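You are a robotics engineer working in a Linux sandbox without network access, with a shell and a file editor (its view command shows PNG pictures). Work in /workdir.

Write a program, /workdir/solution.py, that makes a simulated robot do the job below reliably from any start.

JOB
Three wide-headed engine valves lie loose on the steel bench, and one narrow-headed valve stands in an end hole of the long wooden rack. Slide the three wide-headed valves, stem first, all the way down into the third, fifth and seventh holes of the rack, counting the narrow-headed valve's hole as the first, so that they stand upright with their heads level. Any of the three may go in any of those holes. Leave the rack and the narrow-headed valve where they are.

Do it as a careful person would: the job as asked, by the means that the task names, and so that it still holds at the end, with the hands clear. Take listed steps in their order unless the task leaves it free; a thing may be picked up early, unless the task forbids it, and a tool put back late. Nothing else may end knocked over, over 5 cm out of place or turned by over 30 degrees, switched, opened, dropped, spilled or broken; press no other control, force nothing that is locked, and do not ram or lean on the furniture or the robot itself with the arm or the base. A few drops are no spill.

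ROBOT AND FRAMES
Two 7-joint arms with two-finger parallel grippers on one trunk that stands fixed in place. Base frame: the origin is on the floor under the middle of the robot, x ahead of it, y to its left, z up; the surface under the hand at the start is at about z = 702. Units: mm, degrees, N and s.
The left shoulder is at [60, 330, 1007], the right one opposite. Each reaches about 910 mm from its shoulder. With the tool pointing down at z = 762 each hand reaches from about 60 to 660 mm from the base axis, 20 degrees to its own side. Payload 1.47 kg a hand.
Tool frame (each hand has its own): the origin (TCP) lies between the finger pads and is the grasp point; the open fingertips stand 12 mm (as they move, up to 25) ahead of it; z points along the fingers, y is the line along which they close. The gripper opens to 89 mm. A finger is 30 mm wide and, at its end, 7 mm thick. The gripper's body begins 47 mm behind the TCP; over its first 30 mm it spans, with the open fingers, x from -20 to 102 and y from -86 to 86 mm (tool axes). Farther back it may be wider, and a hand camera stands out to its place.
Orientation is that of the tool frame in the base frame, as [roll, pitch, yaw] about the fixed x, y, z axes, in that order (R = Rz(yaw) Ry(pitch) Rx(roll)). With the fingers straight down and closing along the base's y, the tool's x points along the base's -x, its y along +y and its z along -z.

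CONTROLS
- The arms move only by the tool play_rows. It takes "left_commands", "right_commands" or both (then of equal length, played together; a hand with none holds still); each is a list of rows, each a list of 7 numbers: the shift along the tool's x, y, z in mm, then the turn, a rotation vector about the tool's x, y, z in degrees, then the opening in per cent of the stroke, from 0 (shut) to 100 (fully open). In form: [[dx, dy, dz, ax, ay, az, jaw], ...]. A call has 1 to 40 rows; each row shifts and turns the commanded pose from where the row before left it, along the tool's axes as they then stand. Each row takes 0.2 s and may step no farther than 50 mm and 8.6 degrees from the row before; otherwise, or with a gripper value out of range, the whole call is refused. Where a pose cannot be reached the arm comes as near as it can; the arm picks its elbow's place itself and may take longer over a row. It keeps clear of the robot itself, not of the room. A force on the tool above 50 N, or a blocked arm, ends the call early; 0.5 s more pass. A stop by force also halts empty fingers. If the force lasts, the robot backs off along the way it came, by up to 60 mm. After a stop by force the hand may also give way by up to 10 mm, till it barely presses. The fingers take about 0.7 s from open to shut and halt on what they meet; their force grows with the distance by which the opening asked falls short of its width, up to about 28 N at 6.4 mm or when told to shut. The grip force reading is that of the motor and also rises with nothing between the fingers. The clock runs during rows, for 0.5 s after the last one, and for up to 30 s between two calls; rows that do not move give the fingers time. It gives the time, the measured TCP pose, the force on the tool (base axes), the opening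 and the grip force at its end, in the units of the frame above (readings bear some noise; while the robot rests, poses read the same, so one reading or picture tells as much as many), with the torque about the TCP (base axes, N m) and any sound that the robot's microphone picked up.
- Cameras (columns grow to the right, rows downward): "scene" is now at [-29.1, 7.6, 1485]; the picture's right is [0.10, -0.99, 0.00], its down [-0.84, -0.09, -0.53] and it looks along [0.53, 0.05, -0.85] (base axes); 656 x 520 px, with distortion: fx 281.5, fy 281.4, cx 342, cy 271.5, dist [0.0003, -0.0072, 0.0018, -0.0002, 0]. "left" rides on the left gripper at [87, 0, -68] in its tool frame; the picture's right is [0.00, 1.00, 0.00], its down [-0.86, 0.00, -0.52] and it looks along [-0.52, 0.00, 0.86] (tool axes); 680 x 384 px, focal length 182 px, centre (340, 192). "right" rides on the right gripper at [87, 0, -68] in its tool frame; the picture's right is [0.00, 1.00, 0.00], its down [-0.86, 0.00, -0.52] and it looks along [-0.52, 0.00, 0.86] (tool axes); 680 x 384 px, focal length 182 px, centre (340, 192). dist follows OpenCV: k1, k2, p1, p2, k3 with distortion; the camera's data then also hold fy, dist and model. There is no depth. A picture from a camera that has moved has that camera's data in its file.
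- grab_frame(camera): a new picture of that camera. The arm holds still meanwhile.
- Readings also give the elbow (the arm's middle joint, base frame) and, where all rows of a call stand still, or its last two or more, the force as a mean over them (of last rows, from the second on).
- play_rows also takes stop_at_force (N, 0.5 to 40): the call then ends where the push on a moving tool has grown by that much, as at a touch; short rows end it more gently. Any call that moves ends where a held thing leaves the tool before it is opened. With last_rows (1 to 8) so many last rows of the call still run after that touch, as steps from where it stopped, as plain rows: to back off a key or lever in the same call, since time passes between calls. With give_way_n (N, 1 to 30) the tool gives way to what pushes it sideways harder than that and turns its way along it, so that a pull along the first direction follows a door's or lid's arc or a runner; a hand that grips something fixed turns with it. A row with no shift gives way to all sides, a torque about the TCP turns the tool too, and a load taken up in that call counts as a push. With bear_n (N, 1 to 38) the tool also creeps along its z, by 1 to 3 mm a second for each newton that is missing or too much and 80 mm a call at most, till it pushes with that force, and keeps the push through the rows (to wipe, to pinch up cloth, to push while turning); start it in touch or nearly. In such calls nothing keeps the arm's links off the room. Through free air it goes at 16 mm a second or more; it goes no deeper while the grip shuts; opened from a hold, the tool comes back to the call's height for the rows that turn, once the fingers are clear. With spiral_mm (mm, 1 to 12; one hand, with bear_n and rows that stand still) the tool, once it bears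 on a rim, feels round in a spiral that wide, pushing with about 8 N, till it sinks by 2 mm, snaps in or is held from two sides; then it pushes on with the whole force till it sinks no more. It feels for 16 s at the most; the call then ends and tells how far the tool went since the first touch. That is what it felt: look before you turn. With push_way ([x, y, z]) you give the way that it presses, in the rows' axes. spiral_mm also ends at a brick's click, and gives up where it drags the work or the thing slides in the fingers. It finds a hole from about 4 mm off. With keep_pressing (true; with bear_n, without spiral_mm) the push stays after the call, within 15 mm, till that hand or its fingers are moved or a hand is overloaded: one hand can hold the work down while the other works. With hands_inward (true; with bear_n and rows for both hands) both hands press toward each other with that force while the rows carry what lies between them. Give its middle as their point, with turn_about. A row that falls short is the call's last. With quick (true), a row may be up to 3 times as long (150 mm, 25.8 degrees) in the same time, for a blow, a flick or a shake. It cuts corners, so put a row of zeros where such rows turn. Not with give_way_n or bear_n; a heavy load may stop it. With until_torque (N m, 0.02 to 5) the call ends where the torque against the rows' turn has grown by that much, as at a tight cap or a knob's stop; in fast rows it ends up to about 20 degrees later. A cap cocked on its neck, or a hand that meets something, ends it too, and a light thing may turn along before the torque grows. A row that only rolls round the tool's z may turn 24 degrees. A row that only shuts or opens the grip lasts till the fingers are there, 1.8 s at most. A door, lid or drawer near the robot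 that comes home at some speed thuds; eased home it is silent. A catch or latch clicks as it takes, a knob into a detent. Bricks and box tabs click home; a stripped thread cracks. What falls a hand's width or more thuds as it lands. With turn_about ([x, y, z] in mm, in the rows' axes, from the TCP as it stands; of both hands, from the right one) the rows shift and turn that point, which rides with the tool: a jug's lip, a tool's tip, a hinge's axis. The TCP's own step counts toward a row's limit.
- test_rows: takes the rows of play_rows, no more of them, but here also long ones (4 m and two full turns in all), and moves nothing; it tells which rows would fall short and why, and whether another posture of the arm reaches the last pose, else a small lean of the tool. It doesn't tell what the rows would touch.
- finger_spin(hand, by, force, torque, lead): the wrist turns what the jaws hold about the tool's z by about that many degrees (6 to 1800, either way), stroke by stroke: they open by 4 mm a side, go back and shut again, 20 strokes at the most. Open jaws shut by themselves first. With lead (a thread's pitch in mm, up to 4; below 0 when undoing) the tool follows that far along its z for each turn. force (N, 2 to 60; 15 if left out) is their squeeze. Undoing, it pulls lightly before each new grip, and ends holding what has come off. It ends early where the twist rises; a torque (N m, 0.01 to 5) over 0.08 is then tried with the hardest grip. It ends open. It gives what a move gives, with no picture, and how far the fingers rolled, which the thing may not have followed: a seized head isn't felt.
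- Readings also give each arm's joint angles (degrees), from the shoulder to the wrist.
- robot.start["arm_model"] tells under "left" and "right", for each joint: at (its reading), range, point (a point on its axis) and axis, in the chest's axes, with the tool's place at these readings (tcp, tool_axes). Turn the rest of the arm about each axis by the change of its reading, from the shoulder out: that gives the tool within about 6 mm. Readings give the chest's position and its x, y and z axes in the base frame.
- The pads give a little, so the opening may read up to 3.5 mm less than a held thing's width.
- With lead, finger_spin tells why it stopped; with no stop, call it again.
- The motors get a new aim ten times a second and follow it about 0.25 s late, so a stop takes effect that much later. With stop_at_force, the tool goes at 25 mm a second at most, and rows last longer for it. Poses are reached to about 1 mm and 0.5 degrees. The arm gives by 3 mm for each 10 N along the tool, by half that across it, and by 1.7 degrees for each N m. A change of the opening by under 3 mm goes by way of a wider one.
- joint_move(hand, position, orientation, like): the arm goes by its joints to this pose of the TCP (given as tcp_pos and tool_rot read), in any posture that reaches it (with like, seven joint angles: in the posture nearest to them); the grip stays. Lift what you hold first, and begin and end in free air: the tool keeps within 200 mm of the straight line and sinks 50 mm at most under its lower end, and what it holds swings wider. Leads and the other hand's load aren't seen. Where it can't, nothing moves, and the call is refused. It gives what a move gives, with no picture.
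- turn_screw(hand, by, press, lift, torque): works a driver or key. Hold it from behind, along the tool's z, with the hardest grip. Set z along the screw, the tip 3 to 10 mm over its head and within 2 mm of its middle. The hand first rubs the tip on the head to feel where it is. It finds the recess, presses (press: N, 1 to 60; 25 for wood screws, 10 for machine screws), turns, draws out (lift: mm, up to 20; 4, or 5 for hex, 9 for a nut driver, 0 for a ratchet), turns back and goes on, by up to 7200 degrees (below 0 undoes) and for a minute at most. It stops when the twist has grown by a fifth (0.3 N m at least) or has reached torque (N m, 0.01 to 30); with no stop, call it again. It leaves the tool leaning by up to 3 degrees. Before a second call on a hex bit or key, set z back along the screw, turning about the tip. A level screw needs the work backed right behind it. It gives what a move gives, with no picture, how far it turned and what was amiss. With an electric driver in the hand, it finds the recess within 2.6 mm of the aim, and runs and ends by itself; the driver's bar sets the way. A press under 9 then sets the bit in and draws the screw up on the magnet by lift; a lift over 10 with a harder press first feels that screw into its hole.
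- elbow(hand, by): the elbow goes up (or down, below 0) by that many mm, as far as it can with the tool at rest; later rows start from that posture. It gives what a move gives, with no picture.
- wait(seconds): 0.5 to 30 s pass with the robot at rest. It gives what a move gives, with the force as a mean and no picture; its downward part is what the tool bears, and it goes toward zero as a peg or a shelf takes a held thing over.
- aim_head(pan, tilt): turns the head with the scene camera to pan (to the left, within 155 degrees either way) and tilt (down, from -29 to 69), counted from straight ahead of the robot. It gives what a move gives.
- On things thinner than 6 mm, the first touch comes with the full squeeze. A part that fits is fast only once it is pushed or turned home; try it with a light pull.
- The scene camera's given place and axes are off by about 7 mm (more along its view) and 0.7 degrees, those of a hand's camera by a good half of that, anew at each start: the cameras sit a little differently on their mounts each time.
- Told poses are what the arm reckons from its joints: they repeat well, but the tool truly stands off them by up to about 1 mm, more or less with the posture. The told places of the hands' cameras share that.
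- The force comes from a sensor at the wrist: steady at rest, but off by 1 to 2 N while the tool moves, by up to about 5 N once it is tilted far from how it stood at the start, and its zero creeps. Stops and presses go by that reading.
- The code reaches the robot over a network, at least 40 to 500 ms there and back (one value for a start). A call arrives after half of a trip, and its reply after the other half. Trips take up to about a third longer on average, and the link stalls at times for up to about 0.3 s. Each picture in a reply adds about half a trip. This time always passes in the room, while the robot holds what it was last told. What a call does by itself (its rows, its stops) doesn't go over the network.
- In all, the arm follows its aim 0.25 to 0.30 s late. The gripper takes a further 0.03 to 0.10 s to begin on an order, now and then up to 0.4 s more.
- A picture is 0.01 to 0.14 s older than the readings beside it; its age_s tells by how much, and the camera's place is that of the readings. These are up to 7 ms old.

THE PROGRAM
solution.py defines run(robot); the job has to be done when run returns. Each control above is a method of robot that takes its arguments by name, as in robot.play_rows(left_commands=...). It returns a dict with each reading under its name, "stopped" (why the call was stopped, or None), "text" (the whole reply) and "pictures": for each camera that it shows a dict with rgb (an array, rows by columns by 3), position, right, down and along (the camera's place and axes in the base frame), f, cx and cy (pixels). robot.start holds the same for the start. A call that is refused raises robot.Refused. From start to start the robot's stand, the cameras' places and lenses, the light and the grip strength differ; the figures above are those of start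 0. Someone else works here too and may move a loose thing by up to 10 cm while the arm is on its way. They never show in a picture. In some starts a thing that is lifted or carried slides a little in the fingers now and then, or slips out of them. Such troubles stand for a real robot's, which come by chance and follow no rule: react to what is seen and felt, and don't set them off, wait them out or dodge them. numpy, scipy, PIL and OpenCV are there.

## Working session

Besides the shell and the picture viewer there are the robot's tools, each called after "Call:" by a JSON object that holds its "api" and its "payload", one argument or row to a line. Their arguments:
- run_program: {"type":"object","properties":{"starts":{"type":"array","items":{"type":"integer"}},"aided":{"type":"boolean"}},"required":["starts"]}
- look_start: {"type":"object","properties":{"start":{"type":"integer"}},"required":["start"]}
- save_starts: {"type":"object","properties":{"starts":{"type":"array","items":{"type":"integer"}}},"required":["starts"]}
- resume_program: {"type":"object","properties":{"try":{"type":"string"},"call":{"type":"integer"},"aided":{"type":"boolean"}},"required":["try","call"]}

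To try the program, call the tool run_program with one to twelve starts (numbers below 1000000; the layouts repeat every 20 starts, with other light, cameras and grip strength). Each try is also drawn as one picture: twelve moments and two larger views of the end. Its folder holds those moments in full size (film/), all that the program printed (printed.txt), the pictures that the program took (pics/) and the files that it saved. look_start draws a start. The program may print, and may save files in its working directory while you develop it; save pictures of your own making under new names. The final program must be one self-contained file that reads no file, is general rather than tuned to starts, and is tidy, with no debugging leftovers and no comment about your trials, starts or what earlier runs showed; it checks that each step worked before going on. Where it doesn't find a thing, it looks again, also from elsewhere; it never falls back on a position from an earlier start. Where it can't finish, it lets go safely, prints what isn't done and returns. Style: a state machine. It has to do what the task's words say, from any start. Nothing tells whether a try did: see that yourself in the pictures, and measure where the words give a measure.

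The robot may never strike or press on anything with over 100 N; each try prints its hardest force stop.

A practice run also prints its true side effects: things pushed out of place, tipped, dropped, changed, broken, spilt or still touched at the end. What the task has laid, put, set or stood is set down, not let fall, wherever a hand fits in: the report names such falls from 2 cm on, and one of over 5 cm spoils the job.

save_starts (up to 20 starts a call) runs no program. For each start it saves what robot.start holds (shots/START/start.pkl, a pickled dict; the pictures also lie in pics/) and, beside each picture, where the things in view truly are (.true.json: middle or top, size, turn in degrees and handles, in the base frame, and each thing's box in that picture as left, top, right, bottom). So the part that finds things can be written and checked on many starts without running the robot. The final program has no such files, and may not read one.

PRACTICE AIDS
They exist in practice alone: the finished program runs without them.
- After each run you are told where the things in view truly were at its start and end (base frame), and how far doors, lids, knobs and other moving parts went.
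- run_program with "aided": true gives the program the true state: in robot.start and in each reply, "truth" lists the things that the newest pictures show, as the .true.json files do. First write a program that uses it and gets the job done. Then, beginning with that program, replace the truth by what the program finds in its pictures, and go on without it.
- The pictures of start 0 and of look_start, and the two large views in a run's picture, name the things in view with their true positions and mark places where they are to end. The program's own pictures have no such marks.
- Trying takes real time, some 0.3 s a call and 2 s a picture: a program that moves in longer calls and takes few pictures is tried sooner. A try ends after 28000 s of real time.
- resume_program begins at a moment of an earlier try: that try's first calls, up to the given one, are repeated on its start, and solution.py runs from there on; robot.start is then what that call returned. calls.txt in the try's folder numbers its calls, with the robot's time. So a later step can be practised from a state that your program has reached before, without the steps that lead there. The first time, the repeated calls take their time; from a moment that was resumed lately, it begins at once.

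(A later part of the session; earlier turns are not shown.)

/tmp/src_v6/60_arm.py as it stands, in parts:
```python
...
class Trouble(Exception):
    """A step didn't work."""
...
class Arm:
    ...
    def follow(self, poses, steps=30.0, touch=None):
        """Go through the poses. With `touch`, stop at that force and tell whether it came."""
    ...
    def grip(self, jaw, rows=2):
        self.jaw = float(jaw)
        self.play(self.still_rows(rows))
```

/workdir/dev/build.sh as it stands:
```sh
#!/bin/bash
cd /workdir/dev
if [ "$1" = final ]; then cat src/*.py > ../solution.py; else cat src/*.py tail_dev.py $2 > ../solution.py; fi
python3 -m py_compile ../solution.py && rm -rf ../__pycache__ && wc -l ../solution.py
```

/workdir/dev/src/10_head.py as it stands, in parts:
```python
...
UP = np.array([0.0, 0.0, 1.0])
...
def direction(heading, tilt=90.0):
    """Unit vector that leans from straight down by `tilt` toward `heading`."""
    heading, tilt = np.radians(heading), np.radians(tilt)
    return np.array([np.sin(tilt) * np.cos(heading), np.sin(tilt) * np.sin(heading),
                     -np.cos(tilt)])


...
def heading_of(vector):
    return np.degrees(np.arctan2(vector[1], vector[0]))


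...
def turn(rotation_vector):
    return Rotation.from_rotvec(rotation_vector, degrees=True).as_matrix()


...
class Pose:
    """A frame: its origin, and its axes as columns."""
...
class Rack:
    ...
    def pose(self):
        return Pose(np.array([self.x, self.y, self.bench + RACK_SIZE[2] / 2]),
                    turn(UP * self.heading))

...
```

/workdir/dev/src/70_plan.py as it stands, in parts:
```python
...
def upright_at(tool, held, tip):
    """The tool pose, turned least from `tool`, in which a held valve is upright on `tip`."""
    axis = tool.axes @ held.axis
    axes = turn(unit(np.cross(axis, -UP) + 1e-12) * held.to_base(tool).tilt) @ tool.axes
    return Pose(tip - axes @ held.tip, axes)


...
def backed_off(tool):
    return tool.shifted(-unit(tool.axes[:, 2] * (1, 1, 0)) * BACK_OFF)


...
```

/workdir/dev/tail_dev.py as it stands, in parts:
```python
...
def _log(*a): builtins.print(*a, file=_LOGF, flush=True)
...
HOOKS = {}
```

Call:
{"api": "run_program", "payload": {
  "starts": [0,1,2],
  "aided": true
}}

```text
start 0: the program ran to its end; ended at 370 s after 177 calls; force stops 0; side effects: none; picture: runs/039_start0/film.png
truly, at the start (base frame, mm): inlet valve middle [354.0, 67.0, 714.0], turned -64.0 degrees; rack hole 3 top [480.0, 20.0, 710.0], turned 180.0 degrees; inlet valve middle [354.0, -53.0, 714.0], turned -64.0 degrees; rack hole 5 top [480.0, -76.0, 710.0], turned 180.0 degrees; inlet valve middle [354.0, -173.0, 714.0], turned -64.0 degrees; rack hole 7 top [480.0, -172.0, 710.0], turned 180.0 degrees; exhaust valve middle [480.0, 116.0, 775.0], turned 180.0 degrees; cam bearing cap middle [565.0, 193.0, 713.0], turned -178.0 degrees; cam bearing cap middle [568.0, 151.0, 713.0], turned -179.0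 degrees; valve stem seal middle [565.0, 246.0, 712.0], turned 180.0 degrees; valve stem seal middle [534.0, 246.0, 712.0], turned 180.0 degrees; valve stem seal middle [596.0, 246.0, 712.0], turned 180.0 degrees; valve stem seal middle [549.0, 270.0, 712.0], turned 180.0 degrees; cam bearing cap middle [563.0, 109.0, 713.0], turned 179.0 degrees; valve stem seal middle [581.0, 270.0, 712.0], turned 180.0 degrees; seal tray middle [565.0, 270.0, 709.0], turned 180.0 degrees
truly, at the end (base frame, mm): inlet valve middle [481.0, 20.0, 775.0], turned 173.0 degrees; rack hole 3 top [480.0, 20.0, 710.0], turned 180.0 degrees; inlet valve middle [481.0, -74.0, 775.0], turned 67.0 degrees; rack hole 5 top [480.0, -76.0, 710.0], turned 180.0 degrees; inlet valve middle [479.0, -172.0, 775.0], turned 152.0 degrees; rack hole 7 top [480.0, -172.0, 710.0], turned 180.0 degrees; exhaust valve middle [480.0, 116.0, 775.0], turned 180.0 degrees; wooden valve rack middle [480.0, -52.0, 727.0], turned 180.0 degrees; wire brush middle [530.0, 475.0, 722.0], turned -90.0 degrees; cam bearing cap middle [565.0, 25.0, 713.0], turned 180.0 degrees; cam bearing cap middle [567.0, 67.0, 713.0], turned 179.0 degrees; cam bearing cap middle [563.0, 109.0, 713.0], turned 179.0 degrees; valve stem seal middle [534.0, 294.0, 712.0], turned 180.0 degrees; paint brush middle [600.0, 480.0, 710.0], turned -88.0 degrees; valve stem seal middle [565.0, 294.0, 712.0], turned 180.0 degrees; valve stem seal middle [549.0, 270.0, 712.0], turned 180.0 degrees
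truly, parts that move: second valve guide slides from 0 (shut) to 1 (open) mm: 0 at the start, 0 to 0 on the way, 0 at the end; third valve guide slides from 0 (shut) to 1 (open) mm: 0 at the start, 0 to 0 on the way, 0 at the end; fourth valve guide slides from 0 (shut) to 1 (open) mm: 0 at the start, 0 to 0 on the way, 0 at the end; fifth valve guide slides from 0 (shut) to 1 (open) mm: 0 at the start, 0 to 0 on the way, 0 at the end; sixth valve guide slides from 0 (shut) to 1 (open) mm: 0 at the start, 0 to 0 on the way, 0 at the end
Done: the three wide-headed valves stand in holes 3, 5 and 7.

start 1: the program ran to its end; ended at 327 s after 166 calls; force stops 0; side effects: none; picture: runs/039_start1/film.png
truly, at the start (base frame, mm): inlet valve middle [404.0, 167.0, 714.0], turned -64.0 degrees; rack hole 3 top [530.0, 120.0, 710.0], turned 180.0 degrees; inlet valve middle [404.0, 47.0, 714.0], turned -64.0 degrees; rack hole 5 top [530.0, 24.0, 710.0], turned 180.0 degrees; inlet valve middle [404.0, -73.0, 714.0], turned -64.0 degrees; rack hole 7 top [530.0, -72.0, 710.0], turned 180.0 degrees; exhaust valve middle [530.0, 216.0, 775.0], turned 180.0 degrees; wooden valve rack middle [530.0, 48.0, 727.0], turned 180.0 degrees; cream rag middle [802.0, -121.0, 838.0], its own corners [[813.0, -70.0, 820.0], [744.0, -95.0, 843.0], [789.0, -161.0, 815.0], [851.0, -125.0, 834.0]], 53% lying open; cam bearing cap middle [618.0, 251.0, 713.0], turned -179.0 degrees; valve stem seal middle [584.0, 346.0, 712.0], turned 180.0 degrees; cam bearing cap middle [615.0, 293.0, 713.0], turned -178.0 degrees; cam bearing cap middle [613.0, 209.0, 713.0], turned 179.0 degrees; cam bearing cap middle [617.0, 167.0, 713.0], turned 179.0 degrees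; valve stem seal middle [615.0, 346.0, 712.0], turned 180.0 degrees; valve stem seal middle [599.0, 370.0, 712.0], turned 180.0 degrees
truly, at the end (base frame, mm): inlet valve middle [529.0, 121.0, 775.0], turned 179.0 degrees; rack hole 3 top [530.0, 120.0, 710.0], turned 180.0 degrees; inlet valve middle [529.0, 23.0, 775.0], turned -179.0 degrees; rack hole 5 top [530.0, 24.0, 710.0], turned 180.0 degrees; inlet valve middle [532.0, -72.0, 775.0], turned 151.0 degrees; rack hole 7 top [530.0, -72.0, 710.0], turned 180.0 degrees; exhaust valve middle [530.0, 216.0, 775.0], turned 180.0 degrees; wooden valve rack middle [530.0, 48.0, 727.0], turned 180.0 degrees; cam bearing cap middle [615.0, 125.0, 713.0], turned 180.0 degrees; cam bearing cap middle [617.0, 167.0, 713.0], turned 179.0 degrees; cam bearing cap middle [613.0, 209.0, 713.0], turned 179.0 degrees; cam bearing cap middle [618.0, 251.0, 713.0], turned -179.0 degrees; wire hook middle [610.0, -525.0, 704.0], turned -155.0 degrees; cam bearing cap middle [615.0, 293.0, 713.0], turned -178.0 degrees; spring retainer middle [720.0, 192.0, 710.0], turned -180.0 degrees; cream rag middle [802.0, -121.0, 838.0], its own corners [[813.0, -70.0, 820.0], [744.0, -95.0, 843.0], [789.0, -161.0, 815.0], [851.0, -125.0, 834.0]], 53% lying open
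truly, parts that move: second valve guide slides from 0 (shut) to 1 (open) mm: 0 at the start, 0 to 0 on the way, 0 at the end; fourth valve guide slides from 0 (shut) to 1 (open) mm: 0 at the start, 0 to 0 on the way, 0 at the end; third valve guide slides from 0 (shut) to 1 (open) mm: 0 at the start, 0 to 0 on the way, 0 at the end
Done: the three wide-headed valves stand in holes 3, 5 and 7.

start 2: the program ran to its end; ended at 388 s after 195 calls; force stops 0; side effects: none; picture: runs/039_start2/film.png
truly, at the start (base frame, mm): inlet valve middle [354.0, 117.0, 714.0], turned -64.0 degrees; rack hole 3 top [480.0, 70.0, 710.0], turned 180.0 degrees; inlet valve middle [354.0, -3.0, 714.0], turned -64.0 degrees; rack hole 5 top [480.0, -26.0, 710.0], turned 180.0 degrees; inlet valve middle [354.0, -123.0, 714.0], turned -64.0 degrees; rack hole 7 top [480.0, -122.0, 710.0], turned 180.0 degrees; exhaust valve middle [480.0, 166.0, 775.0], turned 180.0 degrees; fourth valve guide middle [793.0, -316.0, 839.0], slid to 0.0 (shut 0.0, open 1.0); third valve guide middle [787.0, -268.0, 839.0], slid to 0.0 (shut 0.0, open 1.0); fifth valve guide middle [798.0, -365.0, 839.0], slid to 0.0 (shut 0.0, open 1.0); second valve guide middle [782.0, -219.0, 839.0], slid to 0.0 (shut 0.0, open 1.0); cream rag middle [752.0, -171.0, 838.0], its own corners [[763.0, -120.0, 820.0], [694.0, -145.0, 843.0], [739.0, -211.0, 815.0], [801.0, -175.0, 834.0]], 53% lying open; sixth valve guide middle [803.0, -414.0, 839.0], slid to 0.0 (shut 0.0, open 1.0); cylinder head middle [804.0, -335.0, 806.0], turned -174.0 degrees; seventh valve guide middle [808.0, -462.0, 839.0], slid to 0.0 (shut 0.0, open 1.0); cam bearing cap middle [563.0, 159.0, 713.0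], turned 179.0 degrees
truly, at the end (base frame, mm): inlet valve middle [480.0, 71.0, 775.0], turned 109.0 degrees; rack hole 3 top [480.0, 70.0, 710.0], turned 180.0 degrees; inlet valve middle [481.0, -25.0, 775.0], turned 145.0 degrees; rack hole 5 top [480.0, -26.0, 710.0], turned 180.0 degrees; inlet valve middle [481.0, -121.0, 775.0], turned 145.0 degrees; rack hole 7 top [480.0, -122.0, 710.0], turned 180.0 degrees; exhaust valve middle [480.0, 166.0, 775.0], turned 180.0 degrees; wooden valve rack middle [480.0, -2.0, 727.0], turned 180.0 degrees; wire brush middle [530.0, 525.0, 722.0], turned -90.0 degrees; cam bearing cap middle [565.0, 75.0, 713.0], turned 180.0 degrees; cam bearing cap middle [567.0, 117.0, 713.0], turned 179.0 degrees; valve stem seal middle [534.0, 344.0, 712.0], turned 180.0 degrees; cam bearing cap middle [563.0, 159.0, 713.0], turned 179.0 degrees; valve stem seal middle [549.0, 320.0, 712.0], turned 180.0 degrees; valve stem seal middle [565.0, 344.0, 712.0], turned 180.0 degrees; valve stem seal middle [534.0, 296.0, 712.0], turned 180.0 degrees
truly, parts that move: fourth valve guide slides from 0 (shut) to 1 (open) mm: 0 at the start, 0 to 0 on the way, 0 at the end; third valve guide slides from 0 (shut) to 1 (open) mm: 0 at the start, 0 to 0 on the way, 0 at the end; fifth valve guide slides from 0 (shut) to 1 (open) mm: 0 at the start, 0 to 0 on the way, 0 at the end; second valve guide slides from 0 (shut) to 1 (open) mm: 0 at the start, 0 to 0 on the way, 0 at the end; sixth valve guide slides from 0 (shut) to 1 (open) mm: 0 at the start, 0 to 0 on the way, 0 at the end; seventh valve guide slides from 0 (shut) to 1 (open) mm: 0 at the start, 0 to 0 on the way, 0 at the end
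Done: the three wide-headed valves stand in holes 3, 5 and 7.
```

```bash
cd /workdir/runs; for d in 039_start*; do echo == $d; grep -E "made lean|release|survey|sight|straighten|TROUBLE|stop|REFUSED" $d/log.txt | cut -c1-210; done
```

```text
== 039_start0
25 survey>CHOOSE p4-4 cpu4 filled [] lying [354.  -52.2]h3 [355.6  67.4]h2 [ 354.7 -173. ]h2
   stop: stopped in row 29 (left hand): the force on the tool changed by as much as was asked; the  [468.0, -168.7, 806.5] [-0.7, -2.4, -0.3]
   made lean 7 179
84 release>SURVEY p11-11 cpu0 true [480.0, -168.0, 776.0] t5
87 survey>SIGHT p12-12 cpu6 filled [(7, [0.0, 7.0, -0.0])] lying [354.4 -52.1]h2 [355.5  67.4]h2
99 sight>STRAIGHTEN p13-13 cpu0 left hole 7 off [0.7 7.2 0.6] true [480.0, -168.0, 776.0] t5
   stop: stopped in row 4 (left hand): the force on the tool changed by as much as was asked; the c [479.3, -173.7, 842.7] [0.2, -0.5, 0.8]
112 straighten>SURVEY p14-13 cpu0 
115 survey>CHOOSE p14-14 cpu4 filled [(7, [-2.0, -3.0, -0.0])] lying [354.6 -52.8]h2 [355.7  67.6]h2
   stop: stopped in row 12 (left hand): the held thing left the tool; the commanded pose is now the [349.2, -52.8, 746.4] [-1.4, -0.9, -0.3]
146 turn_upright TROUBLE the valve slipped out of the fingers pics 17-16
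152 survey>CHOOSE p17-17 cpu4 filled [(7, [-2.0, -3.0, -0.0])] lying [366.1 -43.6]h44 [355.4  67.9]h2
   stop: stopped in row 25 (left hand): the held thing left the tool; the commanded pose is now the [344.6, -59.6, 807.2] [-1.5, -2.5, -1.1]
186 turn_upright TROUBLE the valve slipped out of the fingers pics 20-19
202 survey>CHOOSE p20-21 cpu10 filled [(7, [-2.0, -2.0, -0.0])] lying [354.9  67.5]h2 [345.3 -21.9]h69
   stop: stopped in row 17 (left hand): the force on the tool changed by as much as was asked; the  [466.9, -72.7, 830.9] [-1.9, -2.4, -0.2]
245 insert TROUBLE the valve slipped out of the fingers pics 27-26
252 survey>SIGHT p27-27 cpu5 filled [(5, [2.0, -10.0, -0.0]), (7, [-2.0, -3.0, -0.0])] lying [356.8  67.5]h2
264 sight>STRAIGHTEN p28-28 cpu0 left hole 5 off [ 1.4 -7.1 -0.2] true [482.0, -79.0, 776.0] t5
   stop: stopped in row 3 (left hand): the force on the tool changed by as much as was asked; the c [479.2, -75.4, 841.7] [0.0, -0.5, 0.4]
277 straighten>SURVEY p29-28 cpu0 
280 survey>CHOOSE p29-29 cpu4 filled [(5, [1.0, 1.0, -0.0]), (7, [-2.0, -3.0, -0.0])] lying [355.3  67.8]h2
307 survey>CHOOSE p33-33 cpu5 filled [(5, [1.0, 0.0, -0.0]), (7, [-1.0, -4.0, -0.0])] lying [356.5  67.7]h3
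   stop: stopped in row 27 (right hand): the force on the tool changed by as much as was asked; the [469.6, 17.8, 806.0] [-0.5, 0.5, 0.7]
   made lean 3 260
366 release>SURVEY p40-40 cpu0 true [481.0, 20.0, 775.0] t0
370 survey>FINISH p41-41 cpu0 filled [(3, [1.0, -0.0, -0.0]), (5, [1.0, 0.0, -0.0]), (7, [-1.0, -3.0, -0.0])] lying 
== 039_start1
26 survey>CHOOSE p4-4 cpu3 filled [] lying [405.5  46.5]h2 [406.4 167.4]h3 [405.8 -72.8]h3
   stop: stopped in row 27 (right hand): the force on the tool changed by as much as was asked; the [519.6, 116.4, 806.3] [0.7, -0.2, 0.5]
   made lean 3 67
83 release>SURVEY p11-11 cpu0 true [533.0, 117.0, 776.0] t5
86 survey>SIGHT p12-12 cpu4 filled [(3, [9.0, -6.0, -0.0])] lying [405.9  47.1]h2 [405.6 -72.3]h4
97 sight>STRAIGHTEN p13-13 cpu0 right hole 3 off [ 5.9 -7.1  1.6] true [533.0, 117.0, 776.0] t5
   stop: stopped in row 4 (right hand): the force on the tool changed by as much as was asked; the  [529.7, 121.7, 841.8] [0.1, 0.1, -0.2]
110 straighten>SURVEY p14-13 cpu0 
112 survey>CHOOSE p14-14 cpu4 filled [(3, [-3.0, 1.0, -0.0])] lying [406.1  46.4]h2 [406.2 -72.2]h4
   stop: stopped in row 27 (right hand): the force on the tool changed by as much as was asked; the [520.3, 21.4, 805.7] [0.9, -0.5, 0.0]
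   made lean 5 216
171 release>SURVEY p21-21 cpu0 true [527.0, 27.0, 776.0] t6
174 survey>SIGHT p22-22 cpu6 filled [(3, [-1.0, 1.0, -0.0]), (5, [-9.0, 7.0, -0.0])] lying [405.5 -71. ]h5
188 sight>STRAIGHTEN p23-23 cpu0 right hole 5 off [-5.7  8.3 -0.5] true [527.0, 27.0, 776.0] t6
   stop: stopped in row 4 (right hand): the force on the tool changed by as much as was asked; the  [532.0, 24.7, 840.2] [0.3, 2.6, -0.1]
201 straighten>SURVEY p24-23 cpu0 
206 survey>CHOOSE p24-24 cpu6 filled [(3, [-1.0, 3.0, -0.0]), (5, [-2.0, -2.0, -0.0])] lying [405.7 -72.1]h3
234 survey>CHOOSE p28-28 cpu6 filled [(3, [-1.0, 2.0, -0.0]), (5, [-2.0, -1.0, -0.0])] lying [405.1 -71.8]h3 [271.9 127.8]h90
   stop: stopped in row 27 (left hand): the force on the tool changed by as much as was asked; the  [519.0, -69.4, 806.2] [-0.4, -2.0, 1.0]
   made lean 7 224
295 release>SURVEY p35-35 cpu0 true [527.0, -69.0, 776.0] t6
299 survey>SIGHT p36-36 cpu0 filled [(3, [-2.0, 2.0, -0.0]), (5, [-1.0, -1.0, -0.0]), (7, [-8.0, 8.0, 0.0])] lying 
308 sight>STRAIGHTEN p37-37 cpu0 left hole 7 off [-7.2  8.8  0.2] true [527.0, -69.0, 776.0] t6
   stop: stopped in row 4 (left hand): the force on the tool changed by as much as was asked; the c [532.3, -74.8, 841.2] [-0.6, -0.2, 0.1]
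321 straighten>SURVEY p38-37 cpu0 
326 survey>FINISH p38-38 cpu0 filled [(3, [-1.0, 2.0, -0.0]), (5, [-3.0, -3.0, -0.0]), (7, [1.0, -1.0, -0.0])] lying 
== 039_start2
26 survey>CHOOSE p4-4 cpu4 filled [] lying [358.2 118. ]h1 [ 355.8 -120.8]h3 [356.8  -1.5]h3
   stop: stopped in row 28 (left hand): the force on the tool changed by as much as was asked; the  [469.8, -120.2, 807.5] [0.4, 0.5, -0.3]
   made lean 7 334
81 release>SURVEY p10-10 cpu0 true [477.0, -126.0, 776.0] t5
85 survey>SIGHT p11-11 cpu6 filled [(7, [-6.0, -10.0, -0.0])] lying [358.9 117.8]h2 [356.8  -1.2]h2
98 sight>STRAIGHTEN p12-12 cpu0 left hole 7 off [-6.1 -6.8  1.3] true [477.0, -126.0, 776.0] t5
   stop: stopped in row 3 (left hand): the force on the tool changed by as much as was asked; the c [480.9, -121.3, 841.9] [-0.1, 0.1, 0.5]
112 straighten>SURVEY p13-12 cpu0 
115 survey>CHOOSE p13-13 cpu4 filled [(7, [1.0, -1.0, -0.0])] lying [355.8  -0.9]h3 [358.5 117.5]h2
   stop: stopped in row 28 (left hand): the force on the tool changed by as much as was asked; the  [469.1, -22.6, 807.9] [0.7, 0.3, -0.4]
   made lean 5 343
171 release>SURVEY p20-20 cpu0 true [478.0, -30.0, 776.0] t5
175 survey>SIGHT p21-21 cpu6 filled [(5, [-5.0, -9.0, -0.0]), (7, [1.0, -0.0, -0.0])] lying [358.  117.5]h1
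189 sight>STRAIGHTEN p22-22 cpu0 left hole 5 off [-5.2 -7.   1.8] true [478.0, -30.0, 776.0] t5
   stop: stopped in row 3 (left hand): the force on the tool changed by as much as was asked; the c [481.3, -26.1, 842.2] [0.1, -0.2, 0.3]
201 straighten>SURVEY p23-22 cpu0 
205 survey>CHOOSE p23-23 cpu4 filled [(5, [1.0, 1.0, -0.0]), (7, [1.0, -1.0, -0.0])] lying [358.5 117.8]h2
229 survey>CHOOSE p27-27 cpu5 filled [(5, [1.0, 0.0, -0.0]), (7, [1.0, -1.0, -0.0])] lying [354.3 118.5]h3
   stop: stopped in row 9 (right hand): the held thing left the tool; the commanded pose is now the [338.7, 116.8, 745.9] [-0.3, 0.5, 0.1]
260 turn_upright TROUBLE the valve slipped out of the fingers pics 30-29
266 survey>CHOOSE p30-30 cpu5 filled [(5, [1.0, 0.0, -0.0]), (7, [1.0, -1.0, -0.0])] lying [366.2 125.1]h-7
   stop: stopped in row 32 (right hand): the held thing left the tool; the commanded pose is now th [342.9, 127.0, 814.5] [0.5, 0.3, -0.2]
301 turn_upright TROUBLE the valve slipped out of the fingers pics 33-32
307 survey>CHOOSE p33-33 cpu4 filled [(5, [1.0, 0.0, -0.0]), (7, [1.0, -1.0, -0.0])] lying [371.4  91.7]h-102
   stop: stopped in row 27 (right hand): the force on the tool changed by as much as was asked; the [457.8, 63.9, 810.9] [0.8, 0.3, -0.2]
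   made lean 3 280
360 release>SURVEY p40-40 cpu0 true [483.0, 66.0, 776.0] t6
365 survey>SIGHT p41-41 cpu0 filled [(3, [6.0, -10.0, 1.0]), (5, [1.0, 0.0, -0.0]), (7, [1.0, -1.0, -0.0])] lying 
372 sight>STRAIGHTEN p42-42 cpu0 right hole 3 off [ 4.1 -9.1 -0.7] true [483.0, 66.0, 776.0] t6
   stop: stopped in row 3 (right hand): the force on the tool changed by as much as was asked; the  [479.2, 72.7, 841.3] [0.4, 0.1, 0.9]
385 straighten>SURVEY p43-42 cpu0 
388 survey>FINISH p43-43 cpu0 filled [(3, [-1.0, 2.0, -0.0]), (5, [1.0, 0.0, -0.0]), (7, [1.0, -1.0, -0.0])] lying 
```

```bash
cd /workdir/dev; cat > x_stuck.py <<'EOF'


_made = []
def _stick(job):
    """Leave the valve stuck slanting in its hole's mouth (once per hole)."""
    if job.number in _made: return
    _made.append(job.number)
    arm = job.arm
    rng = np.random.default_rng(int(abs(arm.pose.origin[0] * 1000 + arm.pose.origin[1] * 77)) % 100000)
    depth = rng.uniform(9, 22)
    arm.follow([upright_at(arm.pose, job.held, job.mouth - UP * depth)], 4)
    heading = heading_of(arm.pose.axes[:, 2]) + rng.choice([0, 180, 90, 90, 45, 135])
    tilt = np.degrees(np.arctan(4.6 / depth)) * 0.9
    pivot = job.mouth - UP * depth / 2
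    R = turn(direction(heading) * tilt)
    arm.follow([Pose(pivot + R @ (arm.pose.origin - pivot), R @ arm.pose.axes)], 3)
    arm.grip(50, 4)
    arm.follow([backed_off(arm.pose)], 15)
    job.held = None
    _log('   made stuck', job.number, round(heading), round(depth), round(tilt))
    raise Trouble('made')
HOOKS['release'] = _stick
EOF
./build.sh dev x_stuck.py
```

```text
1839 ../solution.py
```

Call:
{"api": "run_program", "payload": {
  "starts": [3,4,5],
  "aided": true
}}

```text
start 3: the program ran to its end; ended at 302 s after 148 calls; force stops 0; side effects: none; picture: runs/040_start3/film.png
truly, at the start (base frame, mm): inlet valve middle [354.0, 67.0, 714.0], turned -64.0 degrees; rack hole 3 top [480.0, 20.0, 710.0], turned 180.0 degrees; inlet valve middle [354.0, -53.0, 714.0], turned -64.0 degrees; rack hole 5 top [480.0, -76.0, 710.0], turned 180.0 degrees; inlet valve middle [354.0, -173.0, 714.0], turned -64.0 degrees; rack hole 7 top [480.0, -172.0, 710.0], turned 180.0 degrees; exhaust valve middle [480.0, 116.0, 775.0], turned 180.0 degrees; cam bearing cap middle [563.0, 109.0, 713.0], turned 179.0 degrees; cam bearing cap middle [567.0, 67.0, 713.0], turned 179.0 degrees; cam bearing cap middle [568.0, 151.0, 713.0], turned -179.0 degrees; cam bearing cap middle [565.0, 25.0, 713.0], turned 180.0 degrees; cam bearing cap middle [565.0, 193.0, 713.0], turned -178.0 degrees; valve stem seal middle [534.0, 246.0, 712.0], turned 180.0 degrees; wooden valve rack middle [480.0, -52.0, 727.0], turned 180.0 degrees; valve stem seal middle [565.0, 246.0, 712.0], turned 180.0 degrees; spring retainer middle [670.0, 92.0, 710.0], turned 180.0 degrees
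truly, at the end (base frame, mm): inlet valve middle [481.0, 19.0, 775.0], turned -150.0 degrees; rack hole 3 top [479.0, 19.0, 710.0], turned 180.0 degrees; inlet valve middle [479.0, -78.0, 775.0], turned 143.0 degrees; rack hole 5 top [479.0, -77.0, 710.0], turned 180.0 degrees; inlet valve middle [480.0, -171.0, 775.0], turned 157.0 degrees; rack hole 7 top [479.0, -173.0, 710.0], turned 180.0 degrees; exhaust valve middle [480.0, 115.0, 775.0], turned 180.0 degrees; wooden valve rack middle [479.0, -53.0, 727.0], turned 180.0 degrees; wire brush middle [530.0, 475.0, 722.0], turned -90.0 degrees; cam bearing cap middle [565.0, 25.0, 713.0], turned 180.0 degrees; cam bearing cap middle [567.0, 67.0, 713.0], turned 179.0 degrees; cam bearing cap middle [563.0, 109.0, 713.0], turned 179.0 degrees; valve stem seal middle [534.0, 294.0, 712.0], turned 180.0 degrees; paint brush middle [600.0, 480.0, 710.0], turned -88.0 degrees; valve stem seal middle [565.0, 294.0, 712.0], turned 180.0 degrees; valve stem seal middle [549.0, 270.0, 712.0], turned 180.0 degrees
truly, parts that move: fourth valve guide slides from 0 (shut) to 1 (open) mm: 0 at the start, 0 to 0 on the way, 0 at the end; fifth valve guide slides from 0 (shut) to 1 (open) mm: 0 at the start, 0 to 0 on the way, 0 at the end; third valve guide slides from 0 (shut) to 1 (open) mm: 0 at the start, 0 to 0 on the way, 0 at the end; sixth valve guide slides from 0 (shut) to 1 (open) mm: 0 at the start, 0 to 0 on the way, 0 at the end; second valve guide slides from 0 (shut) to 1 (open) mm: 0 at the start, 0 to 0 on the way, 0 at the end
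Done: the three wide-headed valves stand in holes 3, 5 and 7.

start 4: the program ran to its end; ended at 349 s after 163 calls; force stops 0; side effects: none; picture: runs/040_start4/film.png
truly, at the start (base frame, mm): inlet valve middle [404.0, 167.0, 714.0], turned -64.0 degrees; rack hole 3 top [530.0, 120.0, 710.0], turned 180.0 degrees; inlet valve middle [404.0, 47.0, 714.0], turned -64.0 degrees; rack hole 5 top [530.0, 24.0, 710.0], turned 180.0 degrees; inlet valve middle [404.0, -73.0, 714.0], turned -64.0 degrees; rack hole 7 top [530.0, -72.0, 710.0], turned 180.0 degrees; exhaust valve middle [530.0, 216.0, 775.0], turned 180.0 degrees; cream rag middle [802.0, -121.0, 838.0], its own corners [[813.0, -70.0, 820.0], [744.0, -95.0, 843.0], [789.0, -161.0, 815.0], [851.0, -125.0, 834.0]], 53% lying open; second valve guide middle [832.0, -169.0, 839.0], slid to 0.0 (shut 0.0, open 1.0); third valve guide middle [837.0, -218.0, 839.0], slid to 0.0 (shut 0.0, open 1.0); fourth valve guide middle [843.0, -266.0, 839.0], slid to 0.0 (shut 0.0, open 1.0); valve stem seal middle [584.0, 346.0, 712.0], turned 180.0 degrees; cam bearing cap middle [616.0, 293.0, 713.0], turned -178.0 degrees; cam bearing cap middle [618.0, 251.0, 713.0], turned -179.0 degrees; fifth valve guide middle [848.0, -315.0, 839.0], slid to 0.0 (shut 0.0, open 1.0); cam bearing cap middle [613.0, 209.0, 713.0], turned 179.0 degrees
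truly, at the end (base frame, mm): inlet valve middle [527.0, 119.0, 775.0], turned 153.0 degrees; rack hole 3 top [529.0, 121.0, 710.0], turned 180.0 degrees; inlet valve middle [530.0, 23.0, 775.0], turned 157.0 degrees; rack hole 5 top [529.0, 25.0, 710.0], turned 180.0 degrees; inlet valve middle [530.0, -72.0, 775.0], turned 156.0 degrees; rack hole 7 top [528.0, -71.0, 710.0], turned 180.0 degrees; exhaust valve middle [529.0, 217.0, 775.0], turned 180.0 degrees; wooden valve rack middle [529.0, 49.0, 727.0], turned 180.0 degrees; cam bearing cap middle [615.0, 125.0, 713.0], turned 180.0 degrees; cam bearing cap middle [617.0, 167.0, 713.0], turned 179.0 degrees; cam bearing cap middle [613.0, 209.0, 713.0], turned 179.0 degrees; cam bearing cap middle [618.0, 251.0, 713.0], turned -179.0 degrees; wire hook middle [610.0, -525.0, 704.0], turned -155.0 degrees; cam bearing cap middle [616.0, 293.0, 713.0], turned -178.0 degrees; spring retainer middle [720.0, 192.0, 710.0], turned 180.0 degrees; cream rag middle [802.0, -121.0, 838.0], its own corners [[813.0, -70.0, 820.0], [744.0, -95.0, 843.0], [789.0, -161.0, 815.0], [851.0, -125.0, 834.0]], 53% lying open
truly, parts that move: second valve guide slides from 0 (shut) to 1 (open) mm: 0 at the start, 0 to 0 on the way, 0 at the end; third valve guide slides from 0 (shut) to 1 (open) mm: 0 at the start, 0 to 0 on the way, 0 at the end; fourth valve guide slides from 0 (shut) to 1 (open) mm: 0 at the start, 0 to 0 on the way, 0 at the end; fifth valve guide slides from 0 (shut) to 1 (open) mm: 0 at the start, 0 to 0 on the way, 0 at the end
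Done: the three wide-headed valves stand in holes 3, 5 and 7.

start 5: the program ran to its end; ended at 407 s after 160 calls; force stops 0; side effects: none; picture: runs/040_start5/film.png
truly, at the start (base frame, mm): inlet valve middle [354.0, 117.0, 714.0], turned -64.0 degrees; rack hole 3 top [480.0, 70.0, 710.0], turned 180.0 degrees; inlet valve middle [354.0, -3.0, 714.0], turned -64.0 degrees; rack hole 5 top [480.0, -26.0, 710.0], turned 180.0 degrees; inlet valve middle [354.0, -123.0, 714.0], turned -64.0 degrees; rack hole 7 top [480.0, -122.0, 710.0], turned 180.0 degrees; exhaust valve middle [480.0, 166.0, 775.0], turned 180.0 degrees; cream rag middle [752.0, -171.0, 838.0], its own corners [[763.0, -120.0, 820.0], [694.0, -145.0, 843.0], [739.0, -211.0, 815.0], [801.0, -175.0, 834.0]], 53% lying open; third valve guide middle [787.0, -268.0, 839.0], slid to 0.0 (shut 0.0, open 1.0); second valve guide middle [782.0, -219.0, 839.0], slid to 0.0 (shut 0.0, open 1.0); fourth valve guide middle [793.0, -316.0, 839.0], slid to 0.0 (shut 0.0, open 1.0); fifth valve guide middle [798.0, -365.0, 839.0], slid to 0.0 (shut 0.0, open 1.0); cylinder head middle [804.0, -335.0, 806.0], turned -174.0 degrees; sixth valve guide middle [803.0, -414.0, 839.0], slid to 0.0 (shut 0.0, open 1.0); seventh valve guide middle [808.0, -462.0, 839.0], slid to 0.0 (shut 0.0, open 1.0); valve stem seal middle [534.0, 296.0, 712.0], turned 180.0 degrees
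truly, at the end (base frame, mm): inlet valve middle [478.0, 68.0, 775.0], turned 113.0 degrees; rack hole 3 top [480.0, 70.0, 710.0], turned 180.0 degrees; inlet valve middle [478.0, -27.0, 775.0], turned 149.0 degrees; inlet valve middle [480.0, -120.0, 775.0], turned 160.0 degrees; rack hole 7 top [479.0, -122.0, 710.0], turned 180.0 degrees; exhaust valve middle [480.0, 166.0, 775.0], turned 180.0 degrees; wooden valve rack middle [480.0, -2.0, 727.0], turned 180.0 degrees; wire brush middle [530.0, 525.0, 722.0], turned -90.0 degrees; cam bearing cap middle [565.0, 75.0, 713.0], turned 180.0 degrees; cam bearing cap middle [567.0, 117.0, 713.0], turned 179.0 degrees; valve stem seal middle [534.0, 344.0, 712.0], turned 180.0 degrees; cam bearing cap middle [563.0, 159.0, 713.0], turned 179.0 degrees; valve stem seal middle [549.0, 320.0, 712.0], turned 180.0 degrees; valve stem seal middle [565.0, 344.0, 712.0], turned 180.0 degrees; valve stem seal middle [534.0, 296.0, 712.0], turned 180.0 degrees; seal tray middle [565.0, 320.0, 709.0], turned 180.0 degrees
truly, parts that move: third valve guide slides from 0 (shut) to 1 (open) mm: 0 at the start, 0 to 0 on the way, 0 at the end; second valve guide slides from 0 (shut) to 1 (open) mm: 0 at the start, 0 to 0 on the way, 0 at the end; fourth valve guide slides from 0 (shut) to 1 (open) mm: 0 at the start, 0 to 0 on the way, 0 at the end; fifth valve guide slides from 0 (shut) to 1 (open) mm: 0 at the start, 0 to 0 on the way, 0 at the end; sixth valve guide slides from 0 (shut) to 1 (open) mm: 0 at the start, 0 to 0 on the way, 0 at the end; seventh valve guide slides from 0 (shut) to 1 (open) mm: 0 at the start, 0 to 0 on the way, 0 at the end
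Done: the three wide-headed valves stand in holes 3, 5 and 7.
```

```bash
cd /workdir/runs; for d in 040_start*; do echo == $d; grep -E "made |release|survey|sight|straighten|TROUBLE|stop|REFUSED" $d/log.txt | cut -c1-210; done
```

```text
== 040_start3
29 survey>CHOOSE p4-4 cpu4 filled [] lying [354.3 -53.8]h2 [355.5  65.5]h2 [ 354.4 -175.1]h2
   stop: stopped in row 28 (left hand): the force on the tool changed by as much as was asked; the  [467.2, -169.8, 806.3] [0.1, -0.3, 0.3]
   made stuck 7 -15 18 13
84 release TROUBLE made pics 11-10
90 survey>SIGHT p11-11 cpu5 filled [(7, [-9.0, -9.0, 2.0])] lying [355.3 -54.8]h1 [355.6  65.9]h2
102 sight>STRAIGHTEN p12-12 cpu0 left hole 7 off [-9.7 -8.9  0.1] true [475.0, -176.0, 775.0] t7
   stop: stopped in row 4 (left hand): the force on the tool changed by as much as was asked; the c [481.5, -172.9, 841.1] [-0.6, -0.3, 0.5]
116 straighten>SURVEY p13-12 cpu0 
120 survey>CHOOSE p13-13 cpu6 filled [(7, [-1.0, 0.0, -0.0])] lying [354.1 -53.7]h2 [355.8  65.2]h2
   stop: stopped in row 28 (left hand): the force on the tool changed by as much as was asked; the  [466.7, -73.7, 805.8] [-0.3, -0.2, 0.5]
   made stuck 5 75 19 12
177 release TROUBLE made pics 20-19
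182 survey>CHOOSE p20-20 cpu6 filled [(5, [-2.0, -0.0, -0.0]), (7, [0.0, 0.0, -0.0])] lying [356.   65.6]h2
211 survey>CHOOSE p24-24 cpu5 filled [(5, [-1.0, -1.0, -0.0]), (7, [1.0, -0.0, -0.0])] lying [356.   67.4]h2
   stop: stopped in row 28 (right hand): the force on the tool changed by as much as was asked; the [467.9, 17.3, 806.7] [0.2, 0.4, 0.3]
   made stuck 3 15 22 11
269 release TROUBLE made pics 31-30
275 survey>SIGHT p31-31 cpu0 filled [(3, [-9.0, -10.0, 3.0]), (5, [-1.0, -2.0, -0.0]), (7, [0.0, -1.0, -0.0])] lying 
284 sight>STRAIGHTEN p32-32 cpu0 right hole 3 off [-7.9 -8.1 -1. ] true [476.0, 15.0, 776.0] t6
   stop: stopped in row 3 (right hand): the force on the tool changed by as much as was asked; the  [481.7, 22.0, 839.8] [-0.5, -0.4, 0.0]
297 straighten>SURVEY p33-32 cpu0 
302 survey>FINISH p33-33 cpu0 filled [(3, [1.0, 1.0, -0.0]), (5, [-0.0, -2.0, -0.0]), (7, [1.0, -1.0, -0.0])] lying 
== 040_start4
27 survey>CHOOSE p4-4 cpu5 filled [] lying [404.6  45.9]h2 [406.1 165.9]h2 [404.8 -74.9]h3
   stop: stopped in row 28 (right hand): the force on the tool changed by as much as was asked; the [519.0, 116.6, 806.3] [0.1, 1.3, -0.2]
   made stuck 3 60 11 21
87 release TROUBLE made pics 11-10
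92 survey>SIGHT p11-11 cpu4 filled [(3, [31.0, -31.0, 22.0])] lying [405.   46.7]h3 [405.2 -73.5]h4
103 sight>STRAIGHTEN p12-12 cpu0 right hole 3 off [ 30.5 -30.   20.6] true [545.0, 105.0, 800.0] t21
   stop: stopped in row 18 (right hand): the force on the tool changed by as much as was asked; the [529.0, 120.2, 841.3] [0.4, 0.3, 0.8]
121 straighten>SURVEY p13-12 cpu0 
124 survey>CHOOSE p13-13 cpu7 filled [(3, [-2.0, -1.0, -0.0])] lying [405.2  45.3]h2 [405.3 -74.6]h3
   stop: stopped in row 27 (right hand): the force on the tool changed by as much as was asked; the [519.4, 20.8, 805.6] [0.0, 1.0, 0.1]
   made stuck 5 195 16 15
185 release TROUBLE made pics 20-19
191 survey>SIGHT p20-20 cpu8 filled [(3, [-2.0, -1.0, -0.0]), (5, [-10.0, 10.0, 5.0])] lying [405.1 -74.2]h3
207 sight>STRAIGHTEN p21-21 cpu0 right hole 5 off [-8.   8.5 -0.6] true [526.0, 27.0, 775.0] t7
   stop: stopped in row 4 (right hand): the force on the tool changed by as much as was asked; the  [531.5, 22.4, 840.3] [-0.6, 0.4, -0.1]
221 straighten>SURVEY p22-21 cpu0 
226 survey>CHOOSE p22-22 cpu6 filled [(3, [-2.0, -1.0, -0.0]), (5, [2.0, -2.0, -0.0])] lying [405.9 -73.7]h3
254 survey>CHOOSE p26-26 cpu6 filled [(3, [-0.0, -0.0, -0.0]), (5, [3.0, -1.0, -0.0])] lying [404.2 -73.6]h3
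   stop: stopped in row 28 (left hand): the force on the tool changed by as much as was asked; the  [518.4, -69.4, 807.3] [0.6, -0.6, 0.4]
   made stuck 7 165 20 11
314 release TROUBLE made pics 33-32
320 survey>SIGHT p33-33 cpu0 filled [(3, [-2.0, 1.0, -0.0]), (5, [2.0, -0.0, -0.0]), (7, [-9.0, 8.0, 1.0])] lying 
330 sight>STRAIGHTEN p34-34 cpu0 left hole 7 off [-9.  10.8 -1.8] true [525.0, -68.0, 775.0] t7
   stop: stopped in row 4 (left hand): the force on the tool changed by as much as was asked; the c [530.7, -75.1, 839.4] [0.6, -0.3, 0.8]
343 straighten>SURVEY p35-34 cpu0 
349 survey>FINISH p35-35 cpu0 filled [(3, [-2.0, 0.0, -0.0]), (5, [2.0, 0.0, -0.0]), (7, [1.0, -1.0, -0.0])] lying 
== 040_start5
33 survey>CHOOSE p4-4 cpu4 filled [] lying [354.7  -2.1]h2 [355.5 118.3]h2 [ 354.3 -120.8]h4
   stop: stopped in row 28 (left hand): the force on the tool changed by as much as was asked; the  [468.6, -119.3, 808.1] [0.1, -0.9, 1.0]
   made stuck 7 75 9 24
98 release TROUBLE made pics 11-10
153 survey>SIGHT p11-15 cpu33 filled [(7, [36.0, -20.0, 22.0])] lying [354.6 117.9]h3 [355.3  -2.4]h2
171 sight>STRAIGHTEN p16-16 cpu0 left hole 7 off [ 36.1 -17.1  26.5] true [497.0, -130.0, 802.0] t19
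   stop: stopped in row 19 (left hand): the force on the tool changed by as much as was asked; the  [478.7, -121.9, 844.1] [-0.3, -0.1, -0.1]
192 straighten>SURVEY p17-16 cpu0 
195 survey>CHOOSE p17-17 cpu7 filled [(7, [-1.0, -0.0, -0.0])] lying [354.2  -2.6]h1 [355.5 118.7]h3
   stop: stopped in row 28 (left hand): the force on the tool changed by as much as was asked; the  [467.8, -23.8, 806.8] [0.5, -0.4, 0.4]
   made stuck 5 75 14 16
262 release TROUBLE made pics 24-23
268 survey>CHOOSE p24-24 cpu6 filled [(5, [-2.0, -1.0, -0.0]), (7, [-0.0, 0.0, -0.0])] lying [354.8 118.9]h2
301 survey>CHOOSE p28-28 cpu6 filled [(5, [-1.0, -1.0, -0.0]), (7, [0.0, 1.0, -0.0])] lying [355.  117.1]h3
   stop: stopped in row 27 (right hand): the force on the tool changed by as much as was asked; the [469.9, 66.4, 809.2] [0.2, -1.7, 1.4]
   made stuck 3 150 16 15
370 release TROUBLE made pics 35-34
376 survey>SIGHT p35-35 cpu0 filled [(3, [-9.0, 9.0, 1.0]), (5, [-1.0, -1.0, -0.0]), (7, [1.0, 1.0, -0.0])] lying 
386 sight>STRAIGHTEN p36-36 cpu0 right hole 3 off [-8.6  9.5  0.5] true [476.0, 74.0, 775.0] t7
   stop: stopped in row 4 (right hand): the force on the tool changed by as much as was asked; the  [480.1, 69.2, 841.7] [-0.1, 1.7, 0.4]
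402 straighten>SURVEY p37-36 cpu0 
406 survey>FINISH p37-37 cpu0 filled [(3, [-1.0, -2.0, -0.0]), (5, [-1.0, -1.0, -0.0]), (7, [0.0, 1.0, -0.0])] lying 
```

```bash
cd /workdir/dev; cat fin.py; ls ../runs | tr '\n' ' ' | cut -c1-3000; ls ../runs/038_start129/pics | head -12
```

```text
import json,glob,sys,os
from PIL import Image
exec(''.join(open(f).read() for f in sorted(glob.glob(os.environ.get('SRC','/workdir/dev/src')+'/*.py'))))
np.set_printoptions(precision=1,suppress=True,linewidth=200)
def pic(run,n):
    f=glob.glob(f'/workdir/runs/{run}/pics/{n:03d}_*.png')[0]
    j=json.load(open(f[:-3]+'json')); j['rgb']=np.array(Image.open(f).convert('RGB')); return j
C=np.array([[0,1,0],[-0.857,0,-0.515],[-0.515,0,0.857]]).T
def tool_of(v):
    axes=Rotation.from_matrix(v.told.axes@C.T).as_matrix(); return Pose(v.told.origin-axes@CAMERA_AT,axes)
def calib(run,ns,rack): return fit_rack([View(pic(run,n),opening=88.8) for n in ns],rack,2,np.zeros(6))
G=Grasp.by_stem(Valve.lying((0,0),0,702),0,36,36,0)
002_start0 003_start0 004_start0 005_start0 005_start1 005_start2 005_start3 005_start4 005_start5 005_start6 005_start7 006_start0 006_start2 006_start4 006_start7 007_start0 007_start4 007_start7 008_start1 008_start4 009_start1 009_start3 010_start0 010_start2 010_start5 010_start7 010_start8 010_start9 011_start1 011_start3 011_start6 012_start3 012_start6 012_start8 013_start3 014_start3 015_start3 016_start1 016_start3 016_start6 017_start6 018_start3 019_start1 019_start6 020_start100 020_start101 020_start102 020_start103 020_start104 020_start105 021_start0 021_start1 021_start2 021_start3 022_start10 022_start11 022_start12 022_start13 022_start14 022_start3 022_start5 022_start6 023_start10 023_start11 023_start12 023_start13 023_start3 024_start106 024_start107 024_start108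 024_start109 024_start110 024_start111 025_start108 026_start109 026_start110 026_start111 027_start109 027_start110 028_start110 029_start10 030_start13 031_start0 031_start1 032_start112 032_start113 032_start114 032_start115 032_start116 032_start117 033_start112 034_start112 034_start113 035_start112 036_start112 037_start118 037_start119 037_start120 037_start121 037_start122 037_start123 038_start124 038_start125 038_start126 038_start127 038_start128 038_start129 039_start0 039_start1 039_start2 040_start3 040_start4 040_start5 
000_left.json
000_left.png
000_right.json
000_right.png
000_scene.json
000_scene.png
007_scene.json
007_scene.png
012_left.json
012_left.png
015_left.json
015_left.png
```

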